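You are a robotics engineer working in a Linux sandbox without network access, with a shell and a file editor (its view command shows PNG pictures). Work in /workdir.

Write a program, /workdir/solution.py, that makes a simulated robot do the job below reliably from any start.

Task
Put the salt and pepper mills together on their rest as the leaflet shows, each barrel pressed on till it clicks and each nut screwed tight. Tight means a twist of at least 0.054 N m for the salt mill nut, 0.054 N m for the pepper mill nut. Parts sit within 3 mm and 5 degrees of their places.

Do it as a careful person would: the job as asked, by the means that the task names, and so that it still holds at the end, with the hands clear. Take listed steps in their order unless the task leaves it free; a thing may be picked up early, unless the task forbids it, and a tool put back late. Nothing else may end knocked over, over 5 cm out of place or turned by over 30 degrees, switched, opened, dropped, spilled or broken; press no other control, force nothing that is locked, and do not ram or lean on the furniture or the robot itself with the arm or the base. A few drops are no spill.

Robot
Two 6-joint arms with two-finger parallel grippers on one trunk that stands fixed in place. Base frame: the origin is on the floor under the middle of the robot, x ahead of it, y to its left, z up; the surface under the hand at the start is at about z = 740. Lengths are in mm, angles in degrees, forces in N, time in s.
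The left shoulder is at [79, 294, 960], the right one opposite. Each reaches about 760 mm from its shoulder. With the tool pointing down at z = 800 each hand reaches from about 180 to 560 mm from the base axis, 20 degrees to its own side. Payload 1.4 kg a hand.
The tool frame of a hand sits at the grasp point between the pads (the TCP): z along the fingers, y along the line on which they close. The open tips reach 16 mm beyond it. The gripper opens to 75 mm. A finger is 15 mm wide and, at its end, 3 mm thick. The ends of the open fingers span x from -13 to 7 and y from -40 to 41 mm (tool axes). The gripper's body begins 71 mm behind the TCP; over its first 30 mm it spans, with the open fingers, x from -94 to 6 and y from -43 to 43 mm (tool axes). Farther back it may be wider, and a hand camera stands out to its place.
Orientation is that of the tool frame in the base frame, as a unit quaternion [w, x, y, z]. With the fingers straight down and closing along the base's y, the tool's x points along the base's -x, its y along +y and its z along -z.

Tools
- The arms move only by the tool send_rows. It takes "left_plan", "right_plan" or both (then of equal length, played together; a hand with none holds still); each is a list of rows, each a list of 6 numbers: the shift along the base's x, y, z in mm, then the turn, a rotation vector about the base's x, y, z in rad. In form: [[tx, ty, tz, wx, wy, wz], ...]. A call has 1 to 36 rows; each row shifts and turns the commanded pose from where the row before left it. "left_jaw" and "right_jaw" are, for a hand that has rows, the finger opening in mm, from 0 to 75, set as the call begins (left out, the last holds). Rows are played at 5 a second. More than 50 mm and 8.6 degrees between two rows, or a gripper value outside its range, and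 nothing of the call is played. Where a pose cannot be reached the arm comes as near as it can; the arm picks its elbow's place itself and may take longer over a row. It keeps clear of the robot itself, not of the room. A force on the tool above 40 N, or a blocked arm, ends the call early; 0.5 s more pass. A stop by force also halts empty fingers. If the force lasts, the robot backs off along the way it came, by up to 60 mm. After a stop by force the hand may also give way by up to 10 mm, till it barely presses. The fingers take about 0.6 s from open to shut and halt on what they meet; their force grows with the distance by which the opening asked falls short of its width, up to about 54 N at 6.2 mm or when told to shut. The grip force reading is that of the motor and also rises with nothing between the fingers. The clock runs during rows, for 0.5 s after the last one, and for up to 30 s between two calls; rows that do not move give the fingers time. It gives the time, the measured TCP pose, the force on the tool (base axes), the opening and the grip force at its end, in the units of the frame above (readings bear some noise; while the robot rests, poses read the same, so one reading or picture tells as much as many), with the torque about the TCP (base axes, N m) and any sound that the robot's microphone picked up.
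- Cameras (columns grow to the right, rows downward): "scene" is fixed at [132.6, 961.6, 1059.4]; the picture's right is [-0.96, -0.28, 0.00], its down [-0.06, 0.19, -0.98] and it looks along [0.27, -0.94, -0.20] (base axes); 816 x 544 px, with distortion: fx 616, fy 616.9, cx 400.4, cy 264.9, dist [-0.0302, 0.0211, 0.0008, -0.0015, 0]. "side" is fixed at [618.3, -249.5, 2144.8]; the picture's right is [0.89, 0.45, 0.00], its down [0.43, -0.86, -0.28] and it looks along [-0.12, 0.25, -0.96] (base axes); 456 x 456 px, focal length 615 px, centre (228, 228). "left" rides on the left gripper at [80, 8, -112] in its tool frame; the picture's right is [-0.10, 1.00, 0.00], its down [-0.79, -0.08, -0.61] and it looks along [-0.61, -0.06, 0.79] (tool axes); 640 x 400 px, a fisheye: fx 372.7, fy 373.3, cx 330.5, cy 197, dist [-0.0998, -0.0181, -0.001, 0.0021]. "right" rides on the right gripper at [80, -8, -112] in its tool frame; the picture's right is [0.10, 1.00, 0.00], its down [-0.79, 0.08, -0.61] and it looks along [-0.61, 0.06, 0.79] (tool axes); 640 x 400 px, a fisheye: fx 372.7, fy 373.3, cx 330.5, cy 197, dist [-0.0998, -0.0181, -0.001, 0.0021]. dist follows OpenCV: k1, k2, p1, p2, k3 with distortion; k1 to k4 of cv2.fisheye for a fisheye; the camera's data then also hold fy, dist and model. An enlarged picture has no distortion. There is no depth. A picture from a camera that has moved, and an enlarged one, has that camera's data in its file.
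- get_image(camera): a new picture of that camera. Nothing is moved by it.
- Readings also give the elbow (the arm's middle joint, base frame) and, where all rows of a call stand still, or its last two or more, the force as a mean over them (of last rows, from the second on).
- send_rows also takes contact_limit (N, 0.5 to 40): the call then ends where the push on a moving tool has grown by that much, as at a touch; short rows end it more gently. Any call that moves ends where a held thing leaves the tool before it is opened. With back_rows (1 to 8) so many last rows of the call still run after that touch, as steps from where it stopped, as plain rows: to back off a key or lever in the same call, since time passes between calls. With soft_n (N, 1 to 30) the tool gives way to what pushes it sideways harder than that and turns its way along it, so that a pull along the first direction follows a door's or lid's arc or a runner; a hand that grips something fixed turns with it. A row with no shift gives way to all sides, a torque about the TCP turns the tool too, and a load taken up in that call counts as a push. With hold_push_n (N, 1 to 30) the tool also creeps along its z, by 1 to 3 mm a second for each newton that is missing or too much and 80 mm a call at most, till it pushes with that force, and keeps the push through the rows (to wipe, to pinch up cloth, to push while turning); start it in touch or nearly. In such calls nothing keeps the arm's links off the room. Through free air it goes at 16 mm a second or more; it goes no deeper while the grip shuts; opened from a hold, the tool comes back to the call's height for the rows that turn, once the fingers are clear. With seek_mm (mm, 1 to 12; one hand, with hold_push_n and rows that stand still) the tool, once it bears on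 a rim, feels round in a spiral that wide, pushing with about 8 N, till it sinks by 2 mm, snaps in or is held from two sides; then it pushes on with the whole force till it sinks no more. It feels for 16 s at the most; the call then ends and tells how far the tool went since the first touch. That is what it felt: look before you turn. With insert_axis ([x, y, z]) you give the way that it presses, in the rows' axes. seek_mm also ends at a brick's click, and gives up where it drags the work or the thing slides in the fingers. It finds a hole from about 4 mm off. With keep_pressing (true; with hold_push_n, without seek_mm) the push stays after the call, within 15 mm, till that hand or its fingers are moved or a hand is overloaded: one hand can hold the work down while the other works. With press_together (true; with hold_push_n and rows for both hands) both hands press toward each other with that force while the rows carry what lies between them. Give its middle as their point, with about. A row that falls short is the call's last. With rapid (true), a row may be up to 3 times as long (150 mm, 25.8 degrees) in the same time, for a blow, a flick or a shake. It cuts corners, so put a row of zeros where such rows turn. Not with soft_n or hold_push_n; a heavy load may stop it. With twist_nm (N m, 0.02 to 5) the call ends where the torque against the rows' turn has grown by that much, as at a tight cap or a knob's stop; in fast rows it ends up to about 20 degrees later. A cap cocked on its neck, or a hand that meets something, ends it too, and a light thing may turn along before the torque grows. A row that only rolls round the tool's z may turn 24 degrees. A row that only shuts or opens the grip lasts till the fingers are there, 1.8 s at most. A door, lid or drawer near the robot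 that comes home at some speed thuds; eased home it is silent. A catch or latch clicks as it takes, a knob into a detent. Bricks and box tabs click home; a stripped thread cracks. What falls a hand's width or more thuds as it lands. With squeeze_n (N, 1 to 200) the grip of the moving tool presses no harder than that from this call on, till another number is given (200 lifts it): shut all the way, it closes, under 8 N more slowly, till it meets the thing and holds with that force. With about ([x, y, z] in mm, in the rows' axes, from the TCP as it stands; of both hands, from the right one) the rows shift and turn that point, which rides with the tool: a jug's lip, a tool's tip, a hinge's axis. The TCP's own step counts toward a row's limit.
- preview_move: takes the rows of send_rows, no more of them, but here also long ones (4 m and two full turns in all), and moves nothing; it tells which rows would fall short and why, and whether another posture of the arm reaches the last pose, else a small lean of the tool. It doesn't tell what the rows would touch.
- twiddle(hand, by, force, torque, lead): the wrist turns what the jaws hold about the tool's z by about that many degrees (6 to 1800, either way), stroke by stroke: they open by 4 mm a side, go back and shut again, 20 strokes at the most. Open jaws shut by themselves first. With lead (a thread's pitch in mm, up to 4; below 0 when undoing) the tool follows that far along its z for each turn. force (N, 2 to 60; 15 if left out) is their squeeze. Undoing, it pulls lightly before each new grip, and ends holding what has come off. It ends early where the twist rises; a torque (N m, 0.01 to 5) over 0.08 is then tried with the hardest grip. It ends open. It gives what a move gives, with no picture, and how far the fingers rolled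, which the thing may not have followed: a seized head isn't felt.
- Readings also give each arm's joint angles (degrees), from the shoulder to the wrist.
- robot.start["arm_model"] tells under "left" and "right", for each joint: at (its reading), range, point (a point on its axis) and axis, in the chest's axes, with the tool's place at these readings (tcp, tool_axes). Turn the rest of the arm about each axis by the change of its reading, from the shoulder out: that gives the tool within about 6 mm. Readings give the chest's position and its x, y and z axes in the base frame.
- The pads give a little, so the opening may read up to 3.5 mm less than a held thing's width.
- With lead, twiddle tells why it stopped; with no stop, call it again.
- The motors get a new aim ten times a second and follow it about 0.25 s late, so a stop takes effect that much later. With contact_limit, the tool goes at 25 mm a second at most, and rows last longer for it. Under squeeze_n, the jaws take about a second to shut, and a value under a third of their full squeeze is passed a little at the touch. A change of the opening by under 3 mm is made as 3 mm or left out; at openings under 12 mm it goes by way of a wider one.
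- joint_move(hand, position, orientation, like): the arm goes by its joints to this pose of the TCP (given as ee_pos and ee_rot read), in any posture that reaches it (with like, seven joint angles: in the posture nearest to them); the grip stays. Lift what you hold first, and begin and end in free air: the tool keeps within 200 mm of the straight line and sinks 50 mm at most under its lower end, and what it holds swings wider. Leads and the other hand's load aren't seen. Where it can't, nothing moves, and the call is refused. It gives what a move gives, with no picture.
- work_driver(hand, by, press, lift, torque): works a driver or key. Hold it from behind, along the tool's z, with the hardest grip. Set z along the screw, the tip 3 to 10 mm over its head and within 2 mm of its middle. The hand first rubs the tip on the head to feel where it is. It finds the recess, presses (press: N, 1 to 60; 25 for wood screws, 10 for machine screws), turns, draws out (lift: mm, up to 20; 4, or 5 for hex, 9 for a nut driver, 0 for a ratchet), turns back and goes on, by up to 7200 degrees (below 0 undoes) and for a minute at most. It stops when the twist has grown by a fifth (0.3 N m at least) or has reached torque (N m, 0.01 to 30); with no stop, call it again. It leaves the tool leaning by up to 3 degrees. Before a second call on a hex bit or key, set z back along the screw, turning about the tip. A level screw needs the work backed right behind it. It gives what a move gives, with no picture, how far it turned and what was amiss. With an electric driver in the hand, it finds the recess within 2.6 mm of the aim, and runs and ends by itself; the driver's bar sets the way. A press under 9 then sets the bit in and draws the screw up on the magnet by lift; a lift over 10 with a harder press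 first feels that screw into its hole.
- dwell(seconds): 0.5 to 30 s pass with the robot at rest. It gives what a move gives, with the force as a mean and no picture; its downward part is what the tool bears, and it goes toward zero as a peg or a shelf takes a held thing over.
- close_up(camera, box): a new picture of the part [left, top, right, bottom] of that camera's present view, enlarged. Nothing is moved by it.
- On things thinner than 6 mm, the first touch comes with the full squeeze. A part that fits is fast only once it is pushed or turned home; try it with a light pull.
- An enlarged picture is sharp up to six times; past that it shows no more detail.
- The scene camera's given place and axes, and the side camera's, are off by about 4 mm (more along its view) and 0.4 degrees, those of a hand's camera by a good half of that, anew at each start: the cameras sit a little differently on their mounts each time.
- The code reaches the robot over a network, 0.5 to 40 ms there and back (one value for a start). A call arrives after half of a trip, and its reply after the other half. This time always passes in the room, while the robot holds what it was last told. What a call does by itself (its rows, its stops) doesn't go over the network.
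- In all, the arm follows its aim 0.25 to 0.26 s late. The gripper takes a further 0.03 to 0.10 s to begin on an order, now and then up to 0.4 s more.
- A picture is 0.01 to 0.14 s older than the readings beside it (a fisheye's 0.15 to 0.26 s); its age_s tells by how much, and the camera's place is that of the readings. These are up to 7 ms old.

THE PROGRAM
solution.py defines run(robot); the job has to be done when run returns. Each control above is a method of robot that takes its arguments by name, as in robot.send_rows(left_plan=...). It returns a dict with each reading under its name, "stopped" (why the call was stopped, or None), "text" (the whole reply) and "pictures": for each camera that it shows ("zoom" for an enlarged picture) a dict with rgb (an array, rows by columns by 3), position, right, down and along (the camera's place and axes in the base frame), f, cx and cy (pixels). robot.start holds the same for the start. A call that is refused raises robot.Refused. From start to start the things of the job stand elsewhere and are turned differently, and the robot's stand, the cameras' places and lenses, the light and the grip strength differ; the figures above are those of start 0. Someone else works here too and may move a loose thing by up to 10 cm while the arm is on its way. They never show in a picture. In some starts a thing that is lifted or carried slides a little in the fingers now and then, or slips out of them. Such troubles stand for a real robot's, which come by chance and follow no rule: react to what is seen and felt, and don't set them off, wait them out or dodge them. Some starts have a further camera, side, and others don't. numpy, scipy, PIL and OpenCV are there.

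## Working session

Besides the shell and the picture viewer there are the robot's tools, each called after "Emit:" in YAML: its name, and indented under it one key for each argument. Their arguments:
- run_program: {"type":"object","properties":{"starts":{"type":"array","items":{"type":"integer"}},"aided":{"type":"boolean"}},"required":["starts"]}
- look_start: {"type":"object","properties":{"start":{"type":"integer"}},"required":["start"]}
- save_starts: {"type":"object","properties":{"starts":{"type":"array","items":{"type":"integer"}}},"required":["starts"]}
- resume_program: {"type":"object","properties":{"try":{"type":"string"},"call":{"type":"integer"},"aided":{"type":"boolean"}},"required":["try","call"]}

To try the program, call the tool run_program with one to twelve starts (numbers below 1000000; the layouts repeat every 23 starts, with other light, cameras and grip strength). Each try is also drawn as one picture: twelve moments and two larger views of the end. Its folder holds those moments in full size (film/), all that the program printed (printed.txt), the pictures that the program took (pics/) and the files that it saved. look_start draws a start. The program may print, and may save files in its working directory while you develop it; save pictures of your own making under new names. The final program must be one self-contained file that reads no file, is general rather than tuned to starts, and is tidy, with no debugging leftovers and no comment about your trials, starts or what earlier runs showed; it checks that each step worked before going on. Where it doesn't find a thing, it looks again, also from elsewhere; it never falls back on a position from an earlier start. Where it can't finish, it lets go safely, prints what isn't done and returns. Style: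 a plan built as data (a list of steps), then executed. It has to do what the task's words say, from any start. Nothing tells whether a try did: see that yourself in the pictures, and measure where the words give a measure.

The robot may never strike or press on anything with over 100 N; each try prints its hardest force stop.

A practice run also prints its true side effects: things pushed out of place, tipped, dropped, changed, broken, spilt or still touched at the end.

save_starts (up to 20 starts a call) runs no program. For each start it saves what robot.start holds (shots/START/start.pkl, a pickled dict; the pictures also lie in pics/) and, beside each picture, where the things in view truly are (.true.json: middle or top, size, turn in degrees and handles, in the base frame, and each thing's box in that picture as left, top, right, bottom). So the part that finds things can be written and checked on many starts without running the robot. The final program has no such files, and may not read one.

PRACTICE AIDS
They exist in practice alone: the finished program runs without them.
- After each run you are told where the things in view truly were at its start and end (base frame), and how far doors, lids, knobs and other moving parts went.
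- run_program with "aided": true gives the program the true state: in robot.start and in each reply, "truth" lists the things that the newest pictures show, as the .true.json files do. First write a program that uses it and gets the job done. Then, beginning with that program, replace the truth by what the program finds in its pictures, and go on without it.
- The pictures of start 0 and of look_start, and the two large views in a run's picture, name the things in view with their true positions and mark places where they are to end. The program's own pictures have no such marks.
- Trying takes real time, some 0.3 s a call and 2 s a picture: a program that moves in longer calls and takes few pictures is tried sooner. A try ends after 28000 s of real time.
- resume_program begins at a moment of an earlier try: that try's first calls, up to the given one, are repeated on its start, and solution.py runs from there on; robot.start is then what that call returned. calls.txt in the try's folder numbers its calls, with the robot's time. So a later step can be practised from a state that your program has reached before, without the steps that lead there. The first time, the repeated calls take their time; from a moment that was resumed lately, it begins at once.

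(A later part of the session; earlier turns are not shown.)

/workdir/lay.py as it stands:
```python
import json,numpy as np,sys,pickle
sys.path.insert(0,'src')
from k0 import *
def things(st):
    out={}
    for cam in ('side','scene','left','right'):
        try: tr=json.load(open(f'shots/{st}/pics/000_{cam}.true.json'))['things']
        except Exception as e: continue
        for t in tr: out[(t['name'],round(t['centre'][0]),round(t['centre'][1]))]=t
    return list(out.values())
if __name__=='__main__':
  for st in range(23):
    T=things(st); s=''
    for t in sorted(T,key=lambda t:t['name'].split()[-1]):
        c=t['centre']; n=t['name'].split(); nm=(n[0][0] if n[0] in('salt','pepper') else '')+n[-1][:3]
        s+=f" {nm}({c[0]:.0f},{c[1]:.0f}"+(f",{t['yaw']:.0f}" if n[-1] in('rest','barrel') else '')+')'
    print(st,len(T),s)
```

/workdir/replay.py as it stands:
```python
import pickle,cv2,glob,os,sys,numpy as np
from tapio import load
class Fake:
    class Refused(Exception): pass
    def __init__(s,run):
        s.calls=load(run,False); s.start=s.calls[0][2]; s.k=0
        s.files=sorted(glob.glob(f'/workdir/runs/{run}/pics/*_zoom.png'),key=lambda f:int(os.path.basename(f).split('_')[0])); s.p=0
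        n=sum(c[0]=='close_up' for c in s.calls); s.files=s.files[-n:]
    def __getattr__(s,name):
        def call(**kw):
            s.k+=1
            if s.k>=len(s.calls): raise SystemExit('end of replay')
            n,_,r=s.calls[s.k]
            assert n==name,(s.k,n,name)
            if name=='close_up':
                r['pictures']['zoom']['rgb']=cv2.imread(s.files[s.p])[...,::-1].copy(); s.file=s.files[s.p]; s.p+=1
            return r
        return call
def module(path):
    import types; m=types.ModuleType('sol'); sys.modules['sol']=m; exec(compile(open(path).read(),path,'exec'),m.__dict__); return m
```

View /workdir/runs/037_start272/film.png

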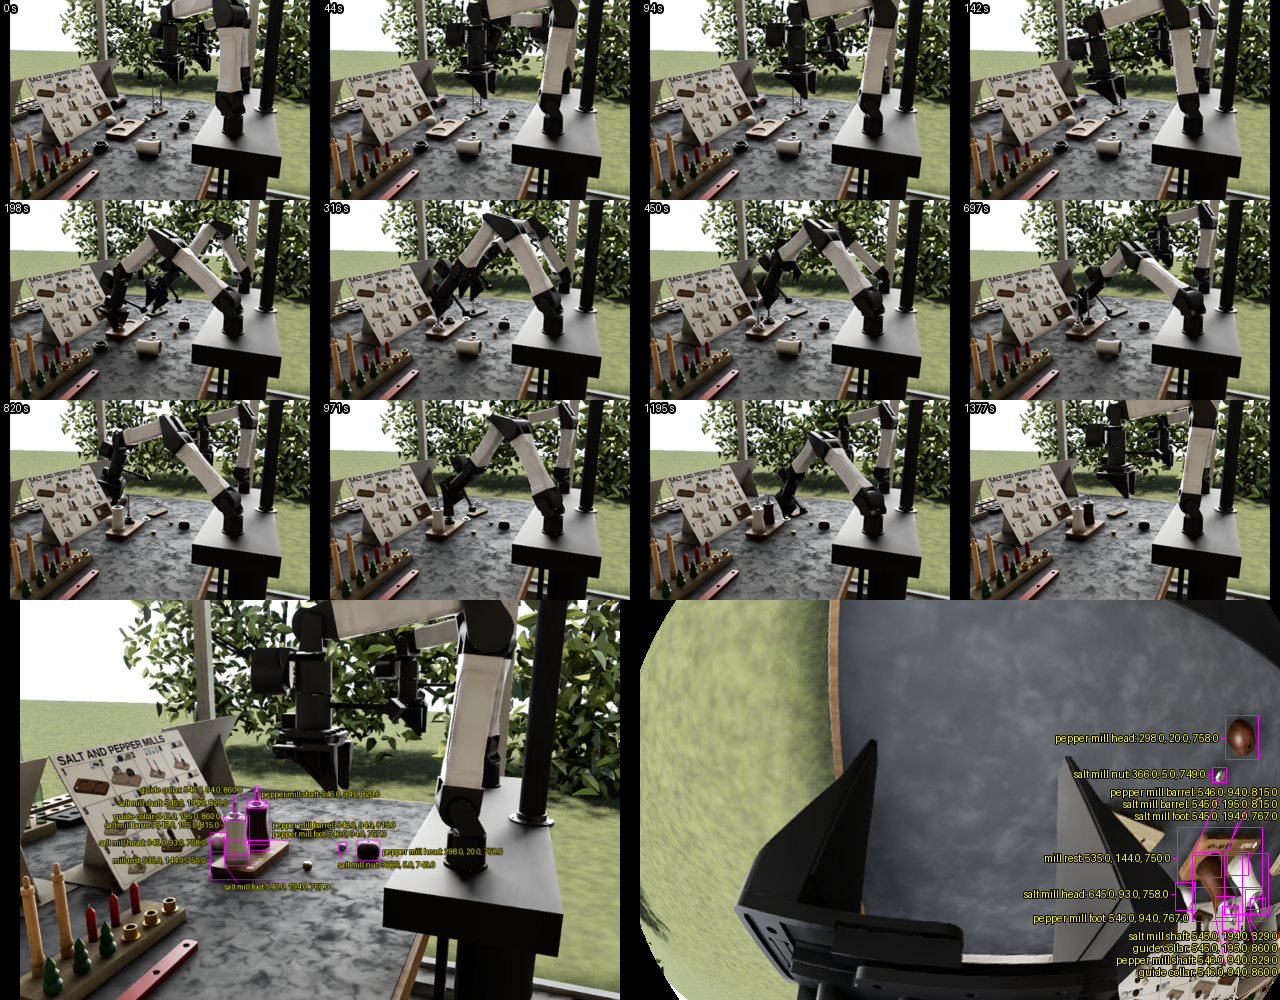

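View /workdir/runs/037_start275/film.png

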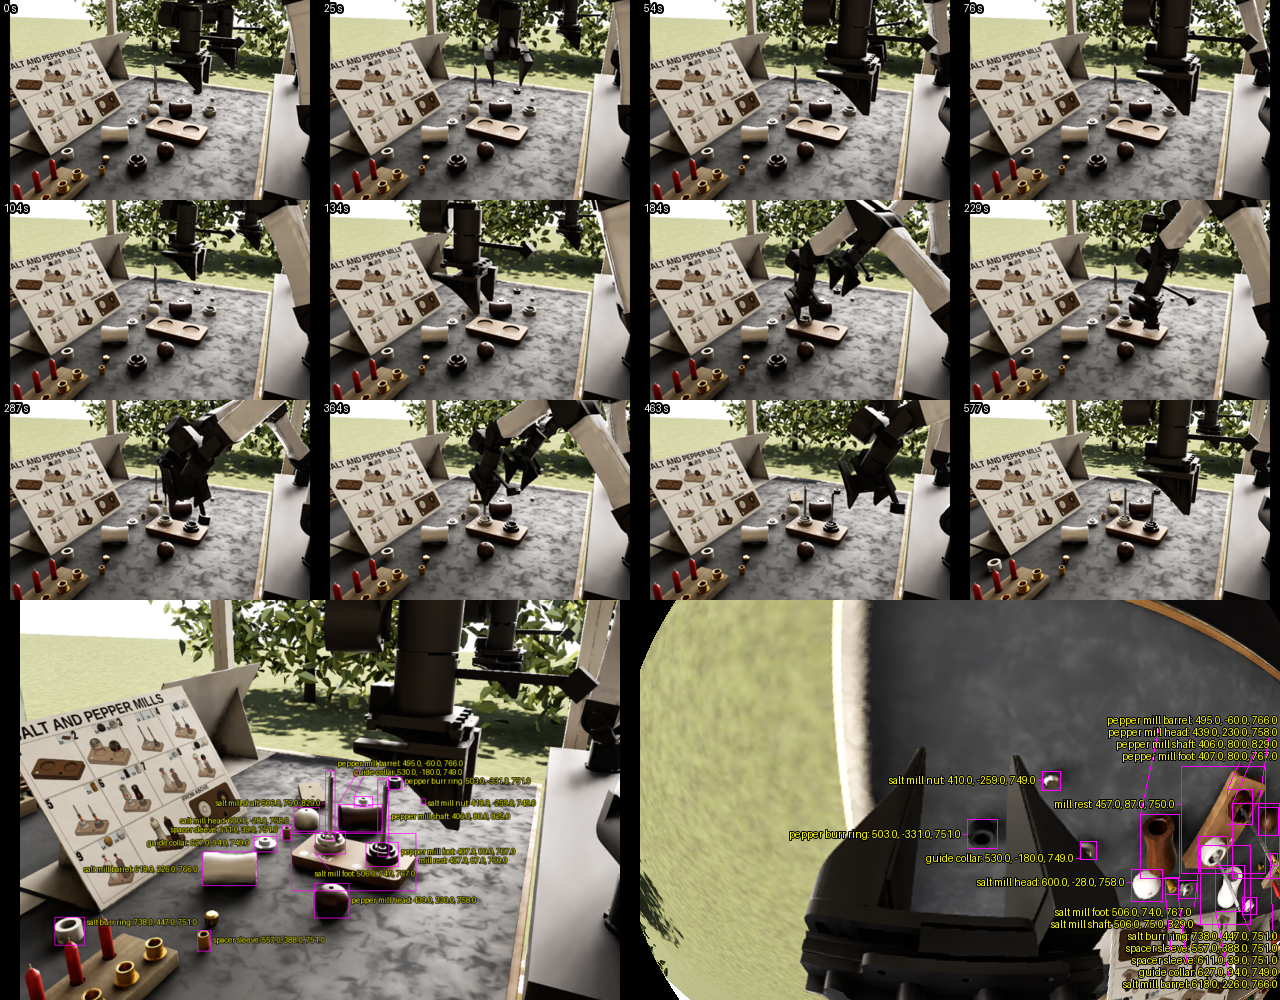

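```bash
cd /workdir && cat m/g_planner.py | sed -n 1,300p
```

```text
from f_scene import *


# ---------------------------------------------------------------- choosing grasps, places and paths

# Grasps by the lean of the hand and its bearing. The last leans hold the part with the very tips, to reach farther.
USUAL_LEANS, FAR_LEANS = np.r_[-150:151:6, 45:64:6], np.r_[45:61:1.5]
PITCHES, BEARINGS = np.meshgrid(np.r_[USUAL_LEANS, FAR_LEANS] * DEG, np.arange(36) * 10 * DEG, indexing='ij')
SHALLOW = np.repeat([0, 3.5], [len(USUAL_LEANS), len(FAR_LEANS)])[:, None]
GRASPS = tool_turn(BEARINGS, PITCHES) @ shift(*-GRIP_POINT) @ shift(z=-SHALLOW)
TURNS = spin(2, BEARINGS[0])
BODY_HULLS = [PALM_HULL, Hull(box_corners((-75, -30, -190), (-13, 30, -101))), Hull(box_corners((-20, -14, -136), (72, 14, -114)))]
CAMERA_CORNERS = box_corners((-13, -13, -23), (13, 13, 2))
LINK_BALLS = ((2, (0, 0, 0), 45), (2, (-60, 0, 60), 34), (2, (-60, 0, 130), 32), (2, (-60, 0, 190), 30),
              (3, (0, 0, 0), 38), (3, (-55, 0, 74), 40), (3, (0, 0, 74), 38))
SHELF_FRONT, SHELF_TOP, UPPER_ARM_RADIUS, GUARD = 174, 900, 54, 20
DETOUR = 7.0
WISHED_STOPS = ((330, 0), (450, 0), (560, 0), (330, 200), (330, -200), (470, 230), (470, -230))
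BEARINGS_LYING = (-90, -45, 0, 45, 90)
BARREL_GRIP, SIDE_GRIP, BACK_OFF = 79, 12, 55

# A place for a part: its pose, the motions that the hand also makes there, the things that the fingers
# may come close to, and what the rest of the way costs for each of the TURNS of the part.
Place = namedtuple('Place', 'pose motions beside onward')


def grasps(kind):
    """The poses of a hand that holds the part, in the part's axes."""
    return shift(z=np.where(np.abs(PITCHES) < 91 * DEG, *PARTS[kind].grips)) @ GRASPS


def origin_of(part):
    return Place(part.keyed_pose, [shift(z=HOVER)], [part.parent] if part.parent else [], None)


def short_of(value, wanted, scale):
    return (np.maximum(wanted - value, 0) / scale) ** 2


def cheapest(turned_costs, place):
    return (turned_costs + place.onward[:, None, None, None]).min(0)


def skins(things):
    return np.concatenate([np.empty((0, 3))] + [carry(thing.pose, thing.shape.skin) for thing in things])


def link_balls(arm, q):
    frames = links(arm.side, q)
    return [(carry(arm.hand.stand() @ frames[k], np.array([centre], float)), radius) for k, centre, radius in LINK_BALLS]


def hand_corners(arm, opening):
    """The corners of the fingers, and those of the rest of the hand."""
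    finger = np.concatenate([hull.corners for hull in FINGER_HULLS]) + [0, opening / 2, 0]
    body = [hull.corners for hull in BODY_HULLS] + [carry(arm.camera.local, CAMERA_CORNERS)]
    return np.r_[finger, finger * [1, -1, 1]], np.concatenate(body)


def wires(hulls, step):
    """Points on the lines between the corners of each hull, one for each cell of this size."""
    lines = [polyline(ends, step / 3).points for corners in hulls for ends in itertools.combinations(corners, 2)]
    points = np.concatenate([*hulls, *lines])
    return points[np.unique(np.round(points / step), axis=0, return_index=True)[1]]


FINGER_WIRES = wires([hull.corners * [1, sign, 1] + [0, 30 * sign, 0] for hull in FINGER_HULLS for sign in (1, -1)], 14)
BODY_WIRES = wires([hull.corners + 10 * np.sign(hull.corners - hull.corners.mean(0)) for hull in BODY_HULLS], 20)
BALL = unit(np.delete(grid(*[[-1, 0, 1]] * 3), 13, axis=0))


def gaps(arm, T, q, opening, points, off_fingers=True):
    """For each pose, the least distance from the arm to the points; off_fingers marks those that count for the fingers."""
    local = carry(inverse(T), points)
    near = ((local - [-10, 0, -85]) ** 2).sum(-1) < 150 ** 2
    X = local[near]
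    beside = np.c_[X[:, 0], np.abs(X[:, 1]) - opening / 2, X[:, 2]]
    to_fingers = np.min([hull.distance(beside) for hull in FINGER_HULLS], axis=0) + 99 * ~np.broadcast_to(off_fingers, near.shape)[near]
    to_body = [hull.distance(X) for hull in BODY_HULLS + [Hull(carry(arm.camera.local, CAMERA_CORNERS))]]
    gap = np.full(near.shape, 50.0)
    gap[near] = np.min([to_fingers] + to_body, axis=0)
    gap, high = gap.min(1, initial=50), points[points[:, 2] > TABLE + 45]
    for centres, radius in link_balls(arm, q):
        gap = np.minimum(gap, cdist(centres[:, 0], high).min(1, initial=999) - radius)
    return gap


def guarded_gaps(arm, q, other_arm):
    """For each set of joint angles, how far the links are from where the robot begins to keep them off the other arm.

    That limit is known only roughly, so it rules out nothing.
    """
    return np.min([cdist(centres[:, 0], other_arm).min(1) - radius - GUARD for centres, radius in link_balls(arm, q)], axis=0).clip(4)


def own_gaps(arm, q, corners):
    """For each set of joint angles, the least distance from the hand's corners to the trunk's shelf and to the upper arm."""
    frames = links(arm.side, q)
    x, _, z = np.moveaxis(carry(frames[-1], corners), -1, 0)
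    from_shoulder = carry(inverse(frames[1]) @ frames[-1], corners)
    to_arm = np.linalg.norm(from_shoulder - np.clip(from_shoulder, 0, UPPER_ARM * UP), axis=-1) - UPPER_ARM_RADIUS
    return np.minimum(np.maximum(x - SHELF_FRONT, z - SHELF_TOP), to_arm).min(1)


class Planner:
    def __init__(self, scene, arms):
        self.scene, self.arms = scene, arms
        self.floor, self.span = 920.0, (-450.0, 450.0)
        self.strangers = np.empty((0, 3))
        self.latest, self.shunned, self.ignored = [], [], []

    def shun_latest(self):
        """Makes postures like that of the latest route's end dearer, since they led to trouble."""
        self.shunned += self.latest

    def take_stock(self):
        """Opens the space over the table once all parts are found, and notes what else stands there."""
        known, busy = skins(self.scene.things), self.scene.busy
        busy[cdist(TABLE_CELLS[:, :2], known[:, :2]).min(1) < 28] = 0
        cells = TABLE_CELLS[np.isfinite(busy) & (busy > BARE) & (TABLE_CELLS[:, :2] % 20 == 0).all(1)]
        self.strangers = np.concatenate([cells + height * UP for height in (20, 60)])
        self.floor, self.span = TABLE, (min(-450, known[:, 1].min() - 70), max(450, known[:, 1].max() + 70))

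    def obstacles(self, arm, now=False):
        """The things, and points on the other arm: where it is now, or else where it will be."""
        other, points = arm.other, []
        for T in [other.hand.pose] if now else other.stations:
            points += [carry(T, np.r_[FINGER_WIRES, BODY_WIRES, carry(other.camera.local, CAMERA_CORNERS)])]
            points += [centre + radius * BALL for centre, radius in link_balls(other, other.hand.readings_for(T)[0])]
        return [thing for thing in self.scene.things if thing not in [arm.held, *self.ignored]], np.concatenate(points)

    def clearance(self, arm, T, q, opening, beside=(), absent=(), now=False):
        """For each pose, the least distance to any thing, the table, the robot or the limits of the free space."""
        things, other_arm = self.obstacles(arm, now)
        far = np.r_[skins(thing for thing in things if thing not in [*beside, *absent]), other_arm]
        points = np.r_[far, skins(thing for thing in things if thing in beside and thing not in absent)]
        gap = gaps(arm, T, q, opening, points, np.arange(len(points)) < len(far))
        fingers, body = hand_corners(arm, opening)
        _, y, z = np.moveaxis(np.concatenate([carry(T, fingers) + 7 * UP, carry(T, body)], 1), -1, 0)
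        limits = np.min([z - self.floor, y - self.span[0], self.span[1] - y], axis=(0, 2))
        return np.min([gap, limits, own_gaps(arm, q, np.r_[fingers, body]), guarded_gaps(arm, q, other_arm)], axis=0)

    def room(self, arm, T, opening, absent=()):
        return self.clearance(arm, T[None], arm.hand.readings_for(T[None])[0], opening, absent=absent)[0]

    def roomiest(self, arm, T, width, absent=()):
        """The opening that keeps the fingers farthest both from a part of this width and from all else."""
        openings = np.minimum(width + np.array([14, 22, 30]), 75)
        return min(openings, key=lambda opening: np.exp((width - opening) / 8) + np.exp(-self.room(arm, T, opening, absent) / 4))

    def strain(self, arm, T, opening, beside=(), absent=(), sight=None):
        """A cost for each pose of the hand, infinite where it cannot go; sight is a point that it should see."""
        q, room = arm.hand.readings_for(T)
        cost = np.full(len(T), np.inf)
        able = np.flatnonzero((room > 2 * DEG) & (carry(T, np.concatenate(hand_corners(arm, opening)))[..., 2].min(1) > self.floor - 5))
        if not len(able):
            return cost
        gap = self.clearance(arm, T[able], q[able], opening, beside, absent)
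        able, gap = able[gap > 1.5], gap[gap > 1.5]
        T, q = T[able], q[able]
        cost[able] = short_of(room[able], 12 * DEG, 5 * DEG) + short_of(gap, 16, 4.5) + (q[:, 5] / 2.2) ** 2 + (q[:, 4] - np.pi / 2) ** 2
        cost[able] += 2 * (gaps(arm, T, q, opening, self.strangers, False) < 8)
        for posture in (posture for other, posture in self.shunned if other is arm):
            cost[able] += 4 * np.exp(-((q - posture) ** 2).sum(1) / (28 * DEG) ** 2)
        if sight is not None:
            things, other_arm = self.obstacles(arm)
            points = np.r_[skins(thing for thing in things if thing not in [*beside, *absent]), other_arm]
            eyes = (T @ arm.camera.local)[:, :3, 3]
            for part in (0.2, 0.4, 0.55, 0.7, 0.82):
                cost[able] += 1.4 * (cdist(eyes + part * (sight - eyes), points).min(1, initial=99) < 15)
        return cost

    def strain_at(self, arm, part, place, T):
        """The cost of each pose of a hand that takes the part from the place or brings it there."""
        opening = min(75, PARTS[part.kind].width + 14)
        cost = self.strain(arm, T, opening, [part, *place.beside], [part], carry(place.pose, part.shape.centre[None])[0])
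        for motion in place.motions:
            able = np.isfinite(cost)
            cost[able] = np.maximum(cost[able], self.strain(arm, motion @ T[able], opening, [part, *place.beside], [part]))
        return cost + ((np.arccos(np.clip(-T[:, 2, 2], -1, 1)) - 20 * DEG) / (35 * DEG)) ** 2

    def grasp_costs(self, part, place):
        """The cost of each grasp by each arm, with the part at the place."""
        T = (place.pose @ grasps(part.kind)).reshape(-1, 4, 4)
        costs = np.full((2, len(T)), np.inf)
        sound = np.isfinite(self.grasp_faults(part)).ravel()
        costs[:, sound] = [self.strain_at(arm, part, place, T[sound]) for arm in self.arms]
        return costs.reshape(2, *PITCHES.shape)

    @staticmethod
    def grasp_faults(part):
        """The cost of each grasp as such: the part has to stay off the palm and in sight, and its lugs or corners off the pads."""
        held = inverse(grasps(part.kind)[:, 0])
        gap = np.min([hull.distance(carry(held, part.shape.skin)).min(1) for hull in BODY_HULLS], axis=0)
        bottom = held[:, :3, 3] - camera_mount('left')[:3, 3]
        unseen = short_of(np.arctan2(-bottom[:, 0], bottom[:, 2]), 14 * DEG, 4 * DEG)
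        cost = np.where(gap > 5, unseen, np.inf)[:, None] + 2 * SHALLOW + 0 * BEARINGS
        if part.kind == 'ring':
            aside = np.abs(wrap(BEARINGS, np.pi))
            cost = cost + np.where(aside < 45 * DEG, (aside / (35 * DEG)) ** 2, 2 * DETOUR)
        return cost + (part.kind == 'shaft') * (wrap(BEARINGS, np.pi / 2) / (17 * DEG)) ** 2

    def free_places(self, part, poses=None):
        """Places on the bare table where the part can be set down on its way: in these poses, or else upright or lying."""
        others = skins(thing for thing in self.scene.things if thing is not part)
        taken, shape, places = cKDTree(np.r_[others, TABLE_CELLS[self.scene.busy > BARE]][:, :2]), part.shape, []
        if poses is None:
            lying_down = part.kind in ('shaft', 'barrel') or tilt(part.pose) > 25 * DEG
            poses = [spin(2, bearing * DEG) @ T for T in shape.restings if lying_down and abs(T[2, 2]) < 0.2 for bearing in BEARINGS_LYING]
            poses += shape.restings[:part.kind != 'shaft']
        for T in poses:
            spine = carry(T, np.linspace(0, shape.height, 5)[:, None] * UP)
            room = taken.query((TABLE_CELLS[:, None] + spine)[..., :2])[0].min(1) - shape.radius
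            for wish in WISHED_STOPS if room.max() > 16 else []:
                merit = np.where(room > 16, 1.5 * np.minimum(room, 55) - np.linalg.norm(TABLE_CELLS[:, :2] - wish, axis=1), -np.inf)
                places.append(Place(shift(*TABLE_CELLS[merit.argmax()]) @ T, [shift(z=HOVER)], [], np.zeros(len(TURNS))))
        return places

    def turned_costs(self, part, place):
        """The cost of each grasp by each arm, for each of the TURNS of the part at the place."""
        costs = self.grasp_costs(part, place).astype(np.float32)
        return np.stack([np.roll(costs, -k, axis=-1) for k in range(len(TURNS))])

    def detours(self, part, goal):
        """The stops where the part may be taken anew, and for each grasp what the way on from it then costs."""
        faults, stops = self.grasp_faults(part), self.free_places(part)
        onward, tables = cheapest(self.turned_costs(part, goal), goal), [self.turned_costs(part, stop) for stop in stops]
        for _ in range(3):
            stops = [stop._replace(onward=(costs + faults + onward).min((1, 2, 3)) + DETOUR) for stop, costs in zip(stops, tables)]
            onward = np.min([onward] + [cheapest(costs, stop) for stop, costs in zip(stops, tables)], axis=0)
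        return stops, onward

    def plan(self, part, origin, goal=None):
        """The arm and the grasp, if there are any, for the next leg of the part's way to the goal, or else to any free place."""
        first = self.grasp_costs(part, origin) + self.grasp_faults(part)
        ends = [goal] if goal else self.free_places(part)
        total = first + np.min([cheapest(self.turned_costs(part, end), end) for end in ends], axis=0, initial=np.inf)
        if goal and total.min() > DETOUR + 5:
            total = first + self.detours(part, goal)[1]
        if not np.isfinite(total.min()):
            return None, None
        which, *grasp = np.unravel_index(total.argmin(), total.shape)
        note('plan', part, self.arms[which], grasp, first[which][tuple(grasp)], total.min())
        return self.arms[which], grasps(part.kind)[tuple(grasp)]

    def blockers(self, part, origin, goal, loose):
        """Those of the loose things that are in the way of the grasp that would be best without them, the worst first."""
        self.ignored = loose
        arm, grasp = self.plan(part, origin, goal)
        self.ignored = []
        if arm is None:
            return []
        T = shift(z=np.array([0, HOVER])) @ origin.pose @ grasp
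        gap = {thing: gaps(arm, T, arm.hand.readings_for(T)[0], PARTS[part.kind].width + 14, skins([thing])).min() for thing in loose}
        return sorted((thing for thing in loose if gap[thing] < 5), key=gap.get)

    def best_turn(self, arm, place):
        """The least cost of going on by way of the place with the part as it sits in the hand, and its pose there."""
        part = arm.held
        poses = place.pose @ TURNS @ spin(2, -part.key)
        costs, able = place.onward.astype(float), np.isfinite(place.onward)
        if able.any():
            costs[able] += self.strain_at(arm, part, place, poses[able] @ inverse(part.local))
        return costs.min(), place, poses[costs.argmin()]

    def choose_place(self, arm, goal):
        """Where the held part goes next, to the goal or to a stop, and its pose there, if it can go anywhere as it is held."""
        options = [self.best_turn(arm, goal)]
        if options[0][0] > DETOUR + 5:
            options += [self.best_turn(arm, stop) for stop in self.detours(arm.held, goal)[0]]
        cost, place, T = min(options, key=lambda option: option[0])
        note('place', cost, place is goal, T[:3, 3])
        return (place, T) if np.isfinite(cost) else (None, None)

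    def presser(self, barrel, upright, beside):
        """The arm and the grasp, by the barrel's top, that give way least when they push it down.

        The pads hold it upright only along the line on which they close, so that should be the way it leans.
        """
        options = shift(z=BARREL_GRIP) @ tool_turn(*grid(BEARINGS[0], np.arange(-6, 55, 6) * DEG).T)
        unheld = np.cross((upright @ options)[:, :3, 1], barrel.pose[:3, 2])[:, 2]
        best = (np.inf, None, None)
        for arm in self.arms:
            places = (upright, barrel.pose, shift(z=HOVER) @ barrel.pose)
            costs = np.max([self.strain(arm, T @ options, 75, beside, sight=barrel.centre) for T in places], axis=0)
            for k in np.flatnonzero(np.isfinite(costs)):
                give = (rises(arm.side, arm.hand.readings_for(upright @ options[k])[0], GRIP_POINT) ** 2 / STIFFNESS).sum()
                best = min(best, (costs[k] + 3 * give + (unheld[k] / (2 * DEG)) ** 2, arm, options[k]), key=lambda option: option[0])
        if best[1] is None:
            raise Trouble('no hand reaches the top of the barrel')
        return best[1:]

    def stroke(self, arm, nut, beside, longest):
        """The merit, the first pose and the angle of the longest easy stroke in which the arm turns the nut clockwise."""
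        place = Place(shift(*nut.pose[:3, 3]), [shift(z=25)], beside, None)
        usable = np.isfinite(self.grasp_faults(nut)[:, 0]) & (np.abs(PITCHES[:, 0] - 15 * DEG) < 40 * DEG) & (SHALLOW[:, 0] == 0)
        T = place.pose @ grasps('nut')[usable]
        costs = self.strain_at(arm, nut, place, T.reshape(-1, 4, 4)).reshape(T.shape[:2]) + self.grasp_faults(nut)[usable]
        steps = np.arange(round(longest / (10 * DEG)) + 1)
        merits = (steps[:, None, None] - 2 * np.maximum.accumulate([np.roll(costs, k, axis=-1) for k in steps]))[3:]
```

```bash
cd /workdir && sed -n 2083,2147p solution.py; sed -n 2212,2246p solution.py; sed -n 2395,2430p solution.py; sed -n 2586,2660p solution.py; sed -n 1454,1483p solution.py; for d in runs/037_start*; do echo $d $(ls -tr --time-style=+%T -l $d/pics | sed -n '2p;$p' | awk '{print $6}'); done
```

```text
    def come_down_on(self, arm, part, grasp):
        """Puts the open fingers round the part, and gives the pose that the hand should have there; None if that has to be planned anew."""
        planned = part.keyed_pose @ grasp
        jaw = self.planner.roomiest(arm, planned, max(PARTS[part.kind].width, 52 * (part.kind == 'barrel')), [part])
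        self.travel(arm, shift(z=HOVER) @ planned, WITHIN_FLANGE if part.kind == 'collar' and tilt(part.pose) < 25 * DEG else jaw)
        self.see(arm, part)
        turn = heading(inverse(part.pose) @ planned @ inverse(grasp))
        if part.kind in ('ring', 'shaft'):
            turn += wrap(part.key - turn, part.shape.key_period)
        grasp = spin(2, turn) @ grasp
        change = step_between(planned, part.pose @ grasp)
        if np.linalg.norm(change[:3]) > 6 or np.linalg.norm(change[3:]) > 10 * DEG:
            return None
        arm.glide(shift(z=14) @ part.pose @ grasp)
        arm.rebase()
        self.see(arm, part)
        arm.glide(shift(z=3) @ part.pose @ grasp, 6)
        arm.rebase()
        arm.play([arm.joints(part.pose @ grasp)])
        arm.settle(part.pose @ grasp)
        return part.pose @ grasp

    def grip(self, arm, part, T):
        """Takes the part with the hand at the pose; False if the fingers have strayed or met a standing shaft's corners, and must come anew."""
        arm.shut(32)
        if np.linalg.norm((arm.miss(T) @ T[:3, :3])[::2]) > 4 + part.misses:
            part.misses += 1
            self.let_go(arm)
            return False
        if not arm.has(part):
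            self.lose(part)
            raise Trouble(f'the {part.kind} is not between the fingers')
        if part.kind == 'shaft' and arm.opening < ON_FLATS:
            part.feel_key(arm.hand.pose[:3, 1])
        elif part.kind == 'shaft' and tilt(part.pose) < 25 * DEG and not part.key_felt:
            part.feel_key((spin(2, np.pi / 4) @ arm.hand.pose)[:3, 1])
            self.let_go(arm)
            return False
        self.unseat(part)
        part.hang_on(arm.hand)
        at_pads = inverse(part.local) @ shift(*GRIP_POINT)
        part.loosen(turned(at_pads, spread(0.5, 3, 0.3, 2, 0.7, 0.7)))
        for along in (-8, 8):
            part.confine(arm.hand, (at_pads[2, 3] + along) * UP, 1, 0, 0.15)
        part.doubt = turned(at_pads, spread(2.5, 0.3, 2.5, 1, 5, 1)) + spread(0, 0, 14 * (part.kind == 'shaft'), 0, 0, 0)
        arm.held = part
        return True

    def lift(self, arm):
        """Raises the held part straight up, till it is clear of what it stood in or on."""
        part = arm.held
        own, others = skins([part]), skins(thing for thing in self.scene.things if thing is not part)
        under = others[cdist(others[:, :2], np.r_[own, [part.centre]][:, :2]).min(1) < 10]
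        clear = max(under[:, 2].max(initial=0) + 14, TABLE + 28)
        for _ in range(5):
            rise = clear - skins([part])[:, 2].min()
            if rise < 2:
                return
            T = shift(z=rise + 3) @ arm.hand.pose
            if arm.reaches(T):
                arm.glide(T, 8)
            else:
                arm.move(self.planner.way_up(arm, arm.hand.pose, T[2, 3], 0), 8)
            arm.rebase()
        raise Trouble(f'the {part.kind} does not come up')
    def set_down(self, arm, T):
        part = arm.held
        self.travel(arm, shift(z=HOVER) @ T @ inverse(part.local))
        self.sees(arm, part)
        arm.glide(shift(z=12) @ T @ inverse(part.local))
        arm.rebase()
        self.lower(arm, lambda height: shift(z=height) @ T, 5, -1)
        self.let_go(arm)
        T = self.scene.laid(part.kind, part.pose)
        part.reset(None, T, lying(part.shape, T, 2, 2))
        part.doubt = lying(part.shape, T, 8, 6)
        if tilt(T) > 0.1:
            part.forget_key()
        self.back_off(arm, HOVER)
        self.see(arm, part)

    def put_aside(self, arm):
        """Sets the held part down at the free place that is easiest to reach; if need be, just as it is held."""
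        part = arm.held
        self.lift(arm)
        as_held = shift(*-part.centre[:2], -skins([part])[:, 2].min()) @ part.keyed_pose
        for poses in (None, [as_held]):
            options = [self.planner.best_turn(arm, stop) for stop in self.planner.free_places(part, poses)]
            cost, *choice = min(options, key=lambda option: option[0], default=[np.inf])
            if np.isfinite(cost):
                return self.set_down(arm, choice[1])
        raise Trouble(f'no place is found to set the {part.kind} down')

    def empty_hands(self, but=None):
        for arm in self.arms:
            if arm.held not in (None, but):
                self.put_aside(arm)

    # -- building the mills

    def fit_part(self, mill, kind):
        """Does one leg of a part's way: to the mill, or to a stop where it is taken anew."""
        mill = self.mills[mill]
        part, goal = self.choose_part(mill, kind), self.goal(mill, kind)
        self.empty_hands(but=part)
        arm = next((arm for arm in self.arms if arm.held), None)
        if arm is None:
            origin = goal._replace(pose=part.keyed_pose) if kind in mill.parts else origin_of(part)
            arm, grasp = self.planner.plan(part, origin, goal)
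            if arm is None:
                return self.clear_way(part, origin, goal)
            T = self.come_down_on(arm, part, grasp)
            if T is None or self.is_fitted(mill.name, kind) or not self.grip(arm, part, T):
                return
        self.lift(arm)
        place, T = self.planner.choose_place(arm, goal) if self.sees(arm, part) else (None, None)
        if place is goal:
            self.insert(arm, mill, heading(T))
        elif place:
            self.set_down(arm, T)
        else:
            self.put_aside(arm)

    def clear_way(self, part, origin, goal):
        """Puts aside a loose part that keeps the hands from this one."""
        built = [thing for mill in self.mills.values() for thing in mill.parts.values()]
        loose = [thing for thing in self.scene.things if thing.kind in PARTS and thing not in [part, *built]]
        for thing in self.planner.blockers(part, origin, goal, loose):
            arm, grasp = self.planner.plan(thing, origin_of(thing))
            if arm:
                T = self.come_down_on(arm, thing, grasp)
                if T is not None and self.grip(arm, thing, T):
                    self.put_aside(arm)
                return
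        raise Trouble(f'no way is found to bring the {part.kind} to its place')

                    self.let_go(arm)

    def recover(self, afresh):
        """Unloads the hands and finds again what was lost. afresh asks that what is held be put aside, so that it is taken anew."""
        self.unload()
        if afresh or self.scene.lost:
            self.empty_hands()
        while self.scene.lost:
            self.seek(self.scene.lost[0])

    def clear_hands(self):
        self.empty_hands()
        lower = min(self.arms, key=lambda arm: arm.hand.pose[2, 3] + 1000 * arm.parked)
        if not lower.parked:
            self.travel(lower, parking(lower.side))
            lower.parked = True

    def withdraw(self):
        self.unload()
        self.clear_hands()

    def undone(self, plan):
        return [step for step in plan if not step.check(self, *step.arguments)]

    def work(self, plan):
        """Works at the first step that is not done, till all are; if one cannot be done, gives the reason."""
        tries, troubles, troubled, reason = Counter(), Counter(), False, None
        while self.undone(plan):
            step = self.undone(plan)[0]
            if not tries[step]:
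                reason, self.planner.shunned = 'it did not come out right', []
            tries[step] += 1
            if tries[step] > ATTEMPTS:
                return reason
            try:
                if troubled:
                    self.recover(afresh=troubles[step] % 3 == 2 and 'shaft' not in step.arguments)
                    troubled = False
                    step = self.undone(plan)[0]
                step.action(self, *step.arguments)
            except Hopeless as end:
                return str(end)
            except self.troubles as trouble:
                print(f'Trying again to {step.words}, because {trouble}.')
                self.planner.shun_latest()
                reason, troubled = str(trouble), True
                troubles[step] += 1


Step = namedtuple('Step', 'words action check arguments')
FINISHES = {'barrel': [('press home', Job.press_barrel, lambda job, mill: job.mills[mill].latched)],
            'nut': [('screw down', Job.run_down_nut, lambda job, mill: job.mills[mill].snug),
                    ('tighten', Job.tighten_nut, lambda job, mill: job.mills[mill].tight)]}
PLAN = [Step('find the rest', Job.find_rest, Job.has_rest, ()),
        Step('calibrate the arms', Job.calibrate, lambda job: job.calibrated, ()),
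        Step('find the parts', Job.find_parts, lambda job: not job.scene.surveying, ()),
        Step("tell the salt mill's parts from the pepper mill's", Job.tell_apart, lambda job: not job.scene.unsorted, ())]
for kind, mill in itertools.product(PARTS, ('salt', 'pepper')):
    PLAN.append(Step(f"fit the {mill} mill's {kind}", Job.fit_part, Job.is_fitted, (mill, kind)))
    for verb, action, check in FINISHES.get(kind, []):
        PLAN.append(Step(f"{verb} the {mill} mill's {kind}", action, check, (mill,)))
PLAN.append(Step('look the mills over', Job.look_over, lambda job: job.looked_over, ()))
PLAN.append(Step('take the hands away', Job.withdraw, lambda job: all(arm.parked and not arm.held for arm in job.arms), ()))


def run(robot):
    job = Job(robot)
    reason = job.work(PLAN)
    if not reason:
        print('Both mills are put together.')
        return
    undone = job.undone(PLAN[:-1])
    job.scene.lost.clear()
    job.work(PLAN[-1:])
    print(f'Stopped because {reason}. Not done:', '; '.join(step.words for step in undone + job.undone(PLAN[-1:])))
    def map_table(self, arm, view):
        """Keeps, for each cell of the table, the least contrast that any view showed round it."""
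        seen, mount = carry(inverse(arm.camera.pose), TABLE_CELLS), arm.camera.local
        pixels = view.project(seen)
        shown = view.holds(pixels, 12) & (seen[:, 2] < 600) & ~hand_hides(mount[:3, 3], carry(mount, seen), arm.opening, 6)
        contrast = cv2.dilate(cv2.blur(view.contrast, (3, 3)), np.ones((21, 21), np.uint8))
        columns, rows = pixels[shown].astype(int).T
        self.busy[shown] = np.minimum(self.busy[shown], contrast[rows, columns])


# ---------------------------------------------------------------- choosing grasps, places and paths

# Grasps by the lean of the hand and its bearing. The last leans hold the part with the very tips, to reach farther.
USUAL_LEANS, FAR_LEANS = np.r_[-150:151:6, 45:64:6], np.r_[45:61:1.5]
PITCHES, BEARINGS = np.meshgrid(np.r_[USUAL_LEANS, FAR_LEANS] * DEG, np.arange(36) * 10 * DEG, indexing='ij')
SHALLOW = np.repeat([0, 3.5], [len(USUAL_LEANS), len(FAR_LEANS)])[:, None]
GRASPS = tool_turn(BEARINGS, PITCHES) @ shift(*-GRIP_POINT) @ shift(z=-SHALLOW)
TURNS = spin(2, BEARINGS[0])
BODY_HULLS = [PALM_HULL, Hull(box_corners((-75, -30, -190), (-13, 30, -101))), Hull(box_corners((-20, -14, -136), (72, 14, -114)))]
CAMERA_CORNERS = box_corners((-13, -13, -23), (13, 13, 2))
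LINK_BALLS = ((2, (0, 0, 0), 45), (2, (-60, 0, 60), 34), (2, (-60, 0, 130), 32), (2, (-60, 0, 190), 30),
              (3, (0, 0, 0), 38), (3, (-55, 0, 74), 40), (3, (0, 0, 74), 38))
SHELF_FRONT, SHELF_TOP, UPPER_ARM_RADIUS, GUARD = 174, 900, 54, 20
DETOUR = 7.0
WISHED_STOPS = ((330, 0), (450, 0), (560, 0), (330, 200), (330, -200), (470, 230), (470, -230))
BEARINGS_LYING = (-90, -45, 0, 45, 90)
BARREL_GRIP, SIDE_GRIP, BACK_OFF = 79, 12, 55

# A place for a part: its pose, the motions that the hand also makes there, the things that the fingers
# may come close to, and what the rest of the way costs for each of the TURNS of the part.
runs/037_start272 00:00:00 00:00:00
runs/037_start274 00:00:00 00:00:00
runs/037_start275 00:00:00 00:00:00
runs/037_start276 00:00:00 00:00:00
runs/037_start288 00:00:00 00:00:00
```

```bash
cd /workdir && cat mock.py | head -80; cat rp.py | head -40; ls runs/037_start275 | head; ls runs/037_start275/pics | tail -12
```

```text
# kinematic dry run of the plan on the true layouts: no pictures, no contacts
import sys,os,pickle,time,numpy as np
from replay import module
from lay import things
m=module(os.environ.get('SOL','/workdir/solution.py'))
from scipy.spatial.transform import Rotation
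class Mock:
    class Refused(Exception): pass
    def __init__(s,st):
        s.start=pickle.load(open(f'/workdir/shots/{st}/start.pkl','rb')); s.r=dict(s.start,stopped=None,text='heard: snap',pictures={}); s.rows=0; s.calls=0
        s.T={side:m.forward(side,m.joint_readings(side,s.start)) for side in m.SIDES}; s.width=20
    def send_rows(s,**kw):
        s.calls+=1
        for side in m.SIDES:
            if f'{side}_plan' not in kw: continue
            k=3 if kw.get('rapid') else 1
            for row in kw[f'{side}_plan']:
                s.rows+=1
                if np.linalg.norm(row[:3])>50*k or np.linalg.norm(row[3:])>.15*k: raise s.Refused(str(row))
                s.T[side]=m.pose(s.T[side][:3,3]+row[:3],Rotation.from_rotvec(row[3:]).as_matrix()@s.T[side][:3,:3])
            T=s.T[side]; q,room=m.joints_for(side,T)
            s.r=dict(s.r); s.r[f'{side}_joint angles']=np.insert(np.degrees(q),2,0); s.r[f'{side}_ee_pos']=T[:3,3]; s.r[f'{side}_ee_rot']=np.roll(Rotation.from_matrix(T[:3,:3]).as_quat(),1)
            if f'{side}_jaw' in kw: s.r[f'{side}_opening']=kw[f'{side}_jaw'] or (51 if getattr(s,'wide',0)==side and kw['squeeze_n']==32 else s.width)
            if f'{side}_jaw' in kw: s.r[f'{side}_moment']=[0,0,0.2*(kw[f'{side}_jaw']==0)]
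        return s.r
def setup(st,quiet=True):
    robot=Mock(st); job=m.Job(robot); sc=job.scene; T=things(st); rng=np.random.default_rng(st)
    sc.look=lambda arm,*t,**k:[m.THERE]*len(t)
    for t in T:
        kind=t['name'].split()[-1]
        if kind not in m.SHAPES: continue
        c=t['centre']; P=m.shift(c[0],c[1],740)@m.spin(2,np.radians(t['yaw']))@m.SHAPES[kind].restings[kind=='barrel']
        if kind=='shaft': P=m.shift(c[0],c[1],753)
        x=sc.add(kind,None,P,m.lying(m.SHAPES[kind],P,1,1),m.lying(m.SHAPES[kind],P,8,6)); x.tones=[(float('salt' in t['name']),1)]
    a,b=[x.pose[:3,3] for x in sc.of_kind('shaft')]
    h=sc.add('holder',None,m.shift(*((a+b)/2-[0,0,13]))@m.spin(2,np.arctan2(*(a-b)[1::-1])),m.spread(1,1,1,1,1,1),m.spread(1,1,1,1,1,1))
    for x in sc.of_kind('shaft'): x.hang_on(h)
    for kind in m.PARTS:
        while len(sc.of_kind(kind))<2:
            p=np.r_[rng.uniform(300,650),rng.uniform(-350,350),740]
            if np.linalg.norm(m.skins(sc.things)[:,:2]-p[:2],axis=1).min()>50:
                x=sc.add(kind,None,m.shift(*p)@m.SHAPES[kind].restings[kind=='barrel'],m.spread(1,1,1,1,1,1),m.spread(1,1,1,1,1,1)); x.tones=[(0.5,1)]
    sc.busy[:]=0; job.planner.take_stock(); sc.surveying=False
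    g=m.Job.grip
    def grip(arm,part,T): robot.width=m.PARTS[part.kind].width-1; return g(job,arm,part,T)
    job.grip=grip; job.leave=lambda arm,mill,h:m.Job.leave(job,arm,mill,4.5 if arm.held.kind=='nut' else h)
    return robot,job
if __name__=='__main__':
    for st in map(int,sys.argv[1].split(',')):
        robot,job=setup(st); out=[]; t0=time.time()
        def note(tag,*a):
            if tag=='plan': out.append(f'{a[0].kind[:3]}:{a[1].side[0]}{m.PITCHES[tuple(a[2])]/m.DEG:.0f}/{a[4]:.0f}')
            if tag=='place' and not a[1]: out.append('STOP')
            if tag=='stroke': c=a[0]; out.append(f'[hold {c[0].side[0]}{np.degrees(np.arccos(-c[1][2,2])):.0f} turn {np.degrees(np.arccos(-c[3][2,2])):.0f} {c[4]/m.DEG:.0f} m{a[1]:.0f}]')
            if tag=='watch':
                idle,cost,T,point,arm=a; s1=point-(T@idle.camera.local)[:3,3]; s2=point-arm.camera.pose[:3,3]; out.append(f'w{cost:.0f},{np.degrees(np.arccos(m.unit(s1)@m.unit(s2))):.0f}')
            if tag=='step' and 'press' in a[1].words: robot.width=50
            if tag=='step' and ('screw' in a[1].words or 'tighten' in a[1].words): robot.width=19
            if tag=='stroke' and a[0][4]<1.1 and not m.STATE.get('x'): robot.wide=a[0][0].side
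            if tag=='turned':
                for mill in job.mills.values():
                    if 'nut' in mill.parts and not mill.snug: mill.parts['nut'].local[2,3]-=1
            if tag=='seated': robot.wide=None
            if tag=='TROUBLE':
                out.append(f'<<{a[0]}>>')
                if len(sys.argv)>2: import traceback; traceback.print_exc()
        m.note=note; m.experiment=lambda *a:None
        r=job.work(m.PLAN[3:])
        if r: out.append('FAIL '+r)
        print(st,f'{time.time()-t0:.0f}s {robot.calls}c',' '.join(out),flush=True)
# replay a run from a checkpoint: m,job,robot=setup(run,k[,solution])
import os,pickle,numpy as np
from replay import *
def setup(run,k,sol=None):
    os.makedirs('/tmp/ckw',exist_ok=True); os.chdir('/tmp/ckw')
    m=module(sol or f'/workdir/runs/{run}/solution.py'); robot=Fake(run); path=f'/workdir/runs/{run}/ck_{k}.pkl'
    n=pickle.load(open(path,'rb')); robot.k=n; robot.p=sum(c[0]=='close_up' for c in robot.calls[:n+1])
    job=m.restore(robot,path); m.checkpoint=lambda *a:None
    return m,job,robot
class Stop(BaseException): pass
calls.txt
film
film.png
pics
printed.txt
solution.py
323_zoom.json
323_zoom.png
324_zoom.json
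324_zoom.png
353_zoom.json
353_zoom.png
354_zoom.json
354_zoom.png
358_zoom.json
358_zoom.png
359_zoom.json
359_zoom.png
```

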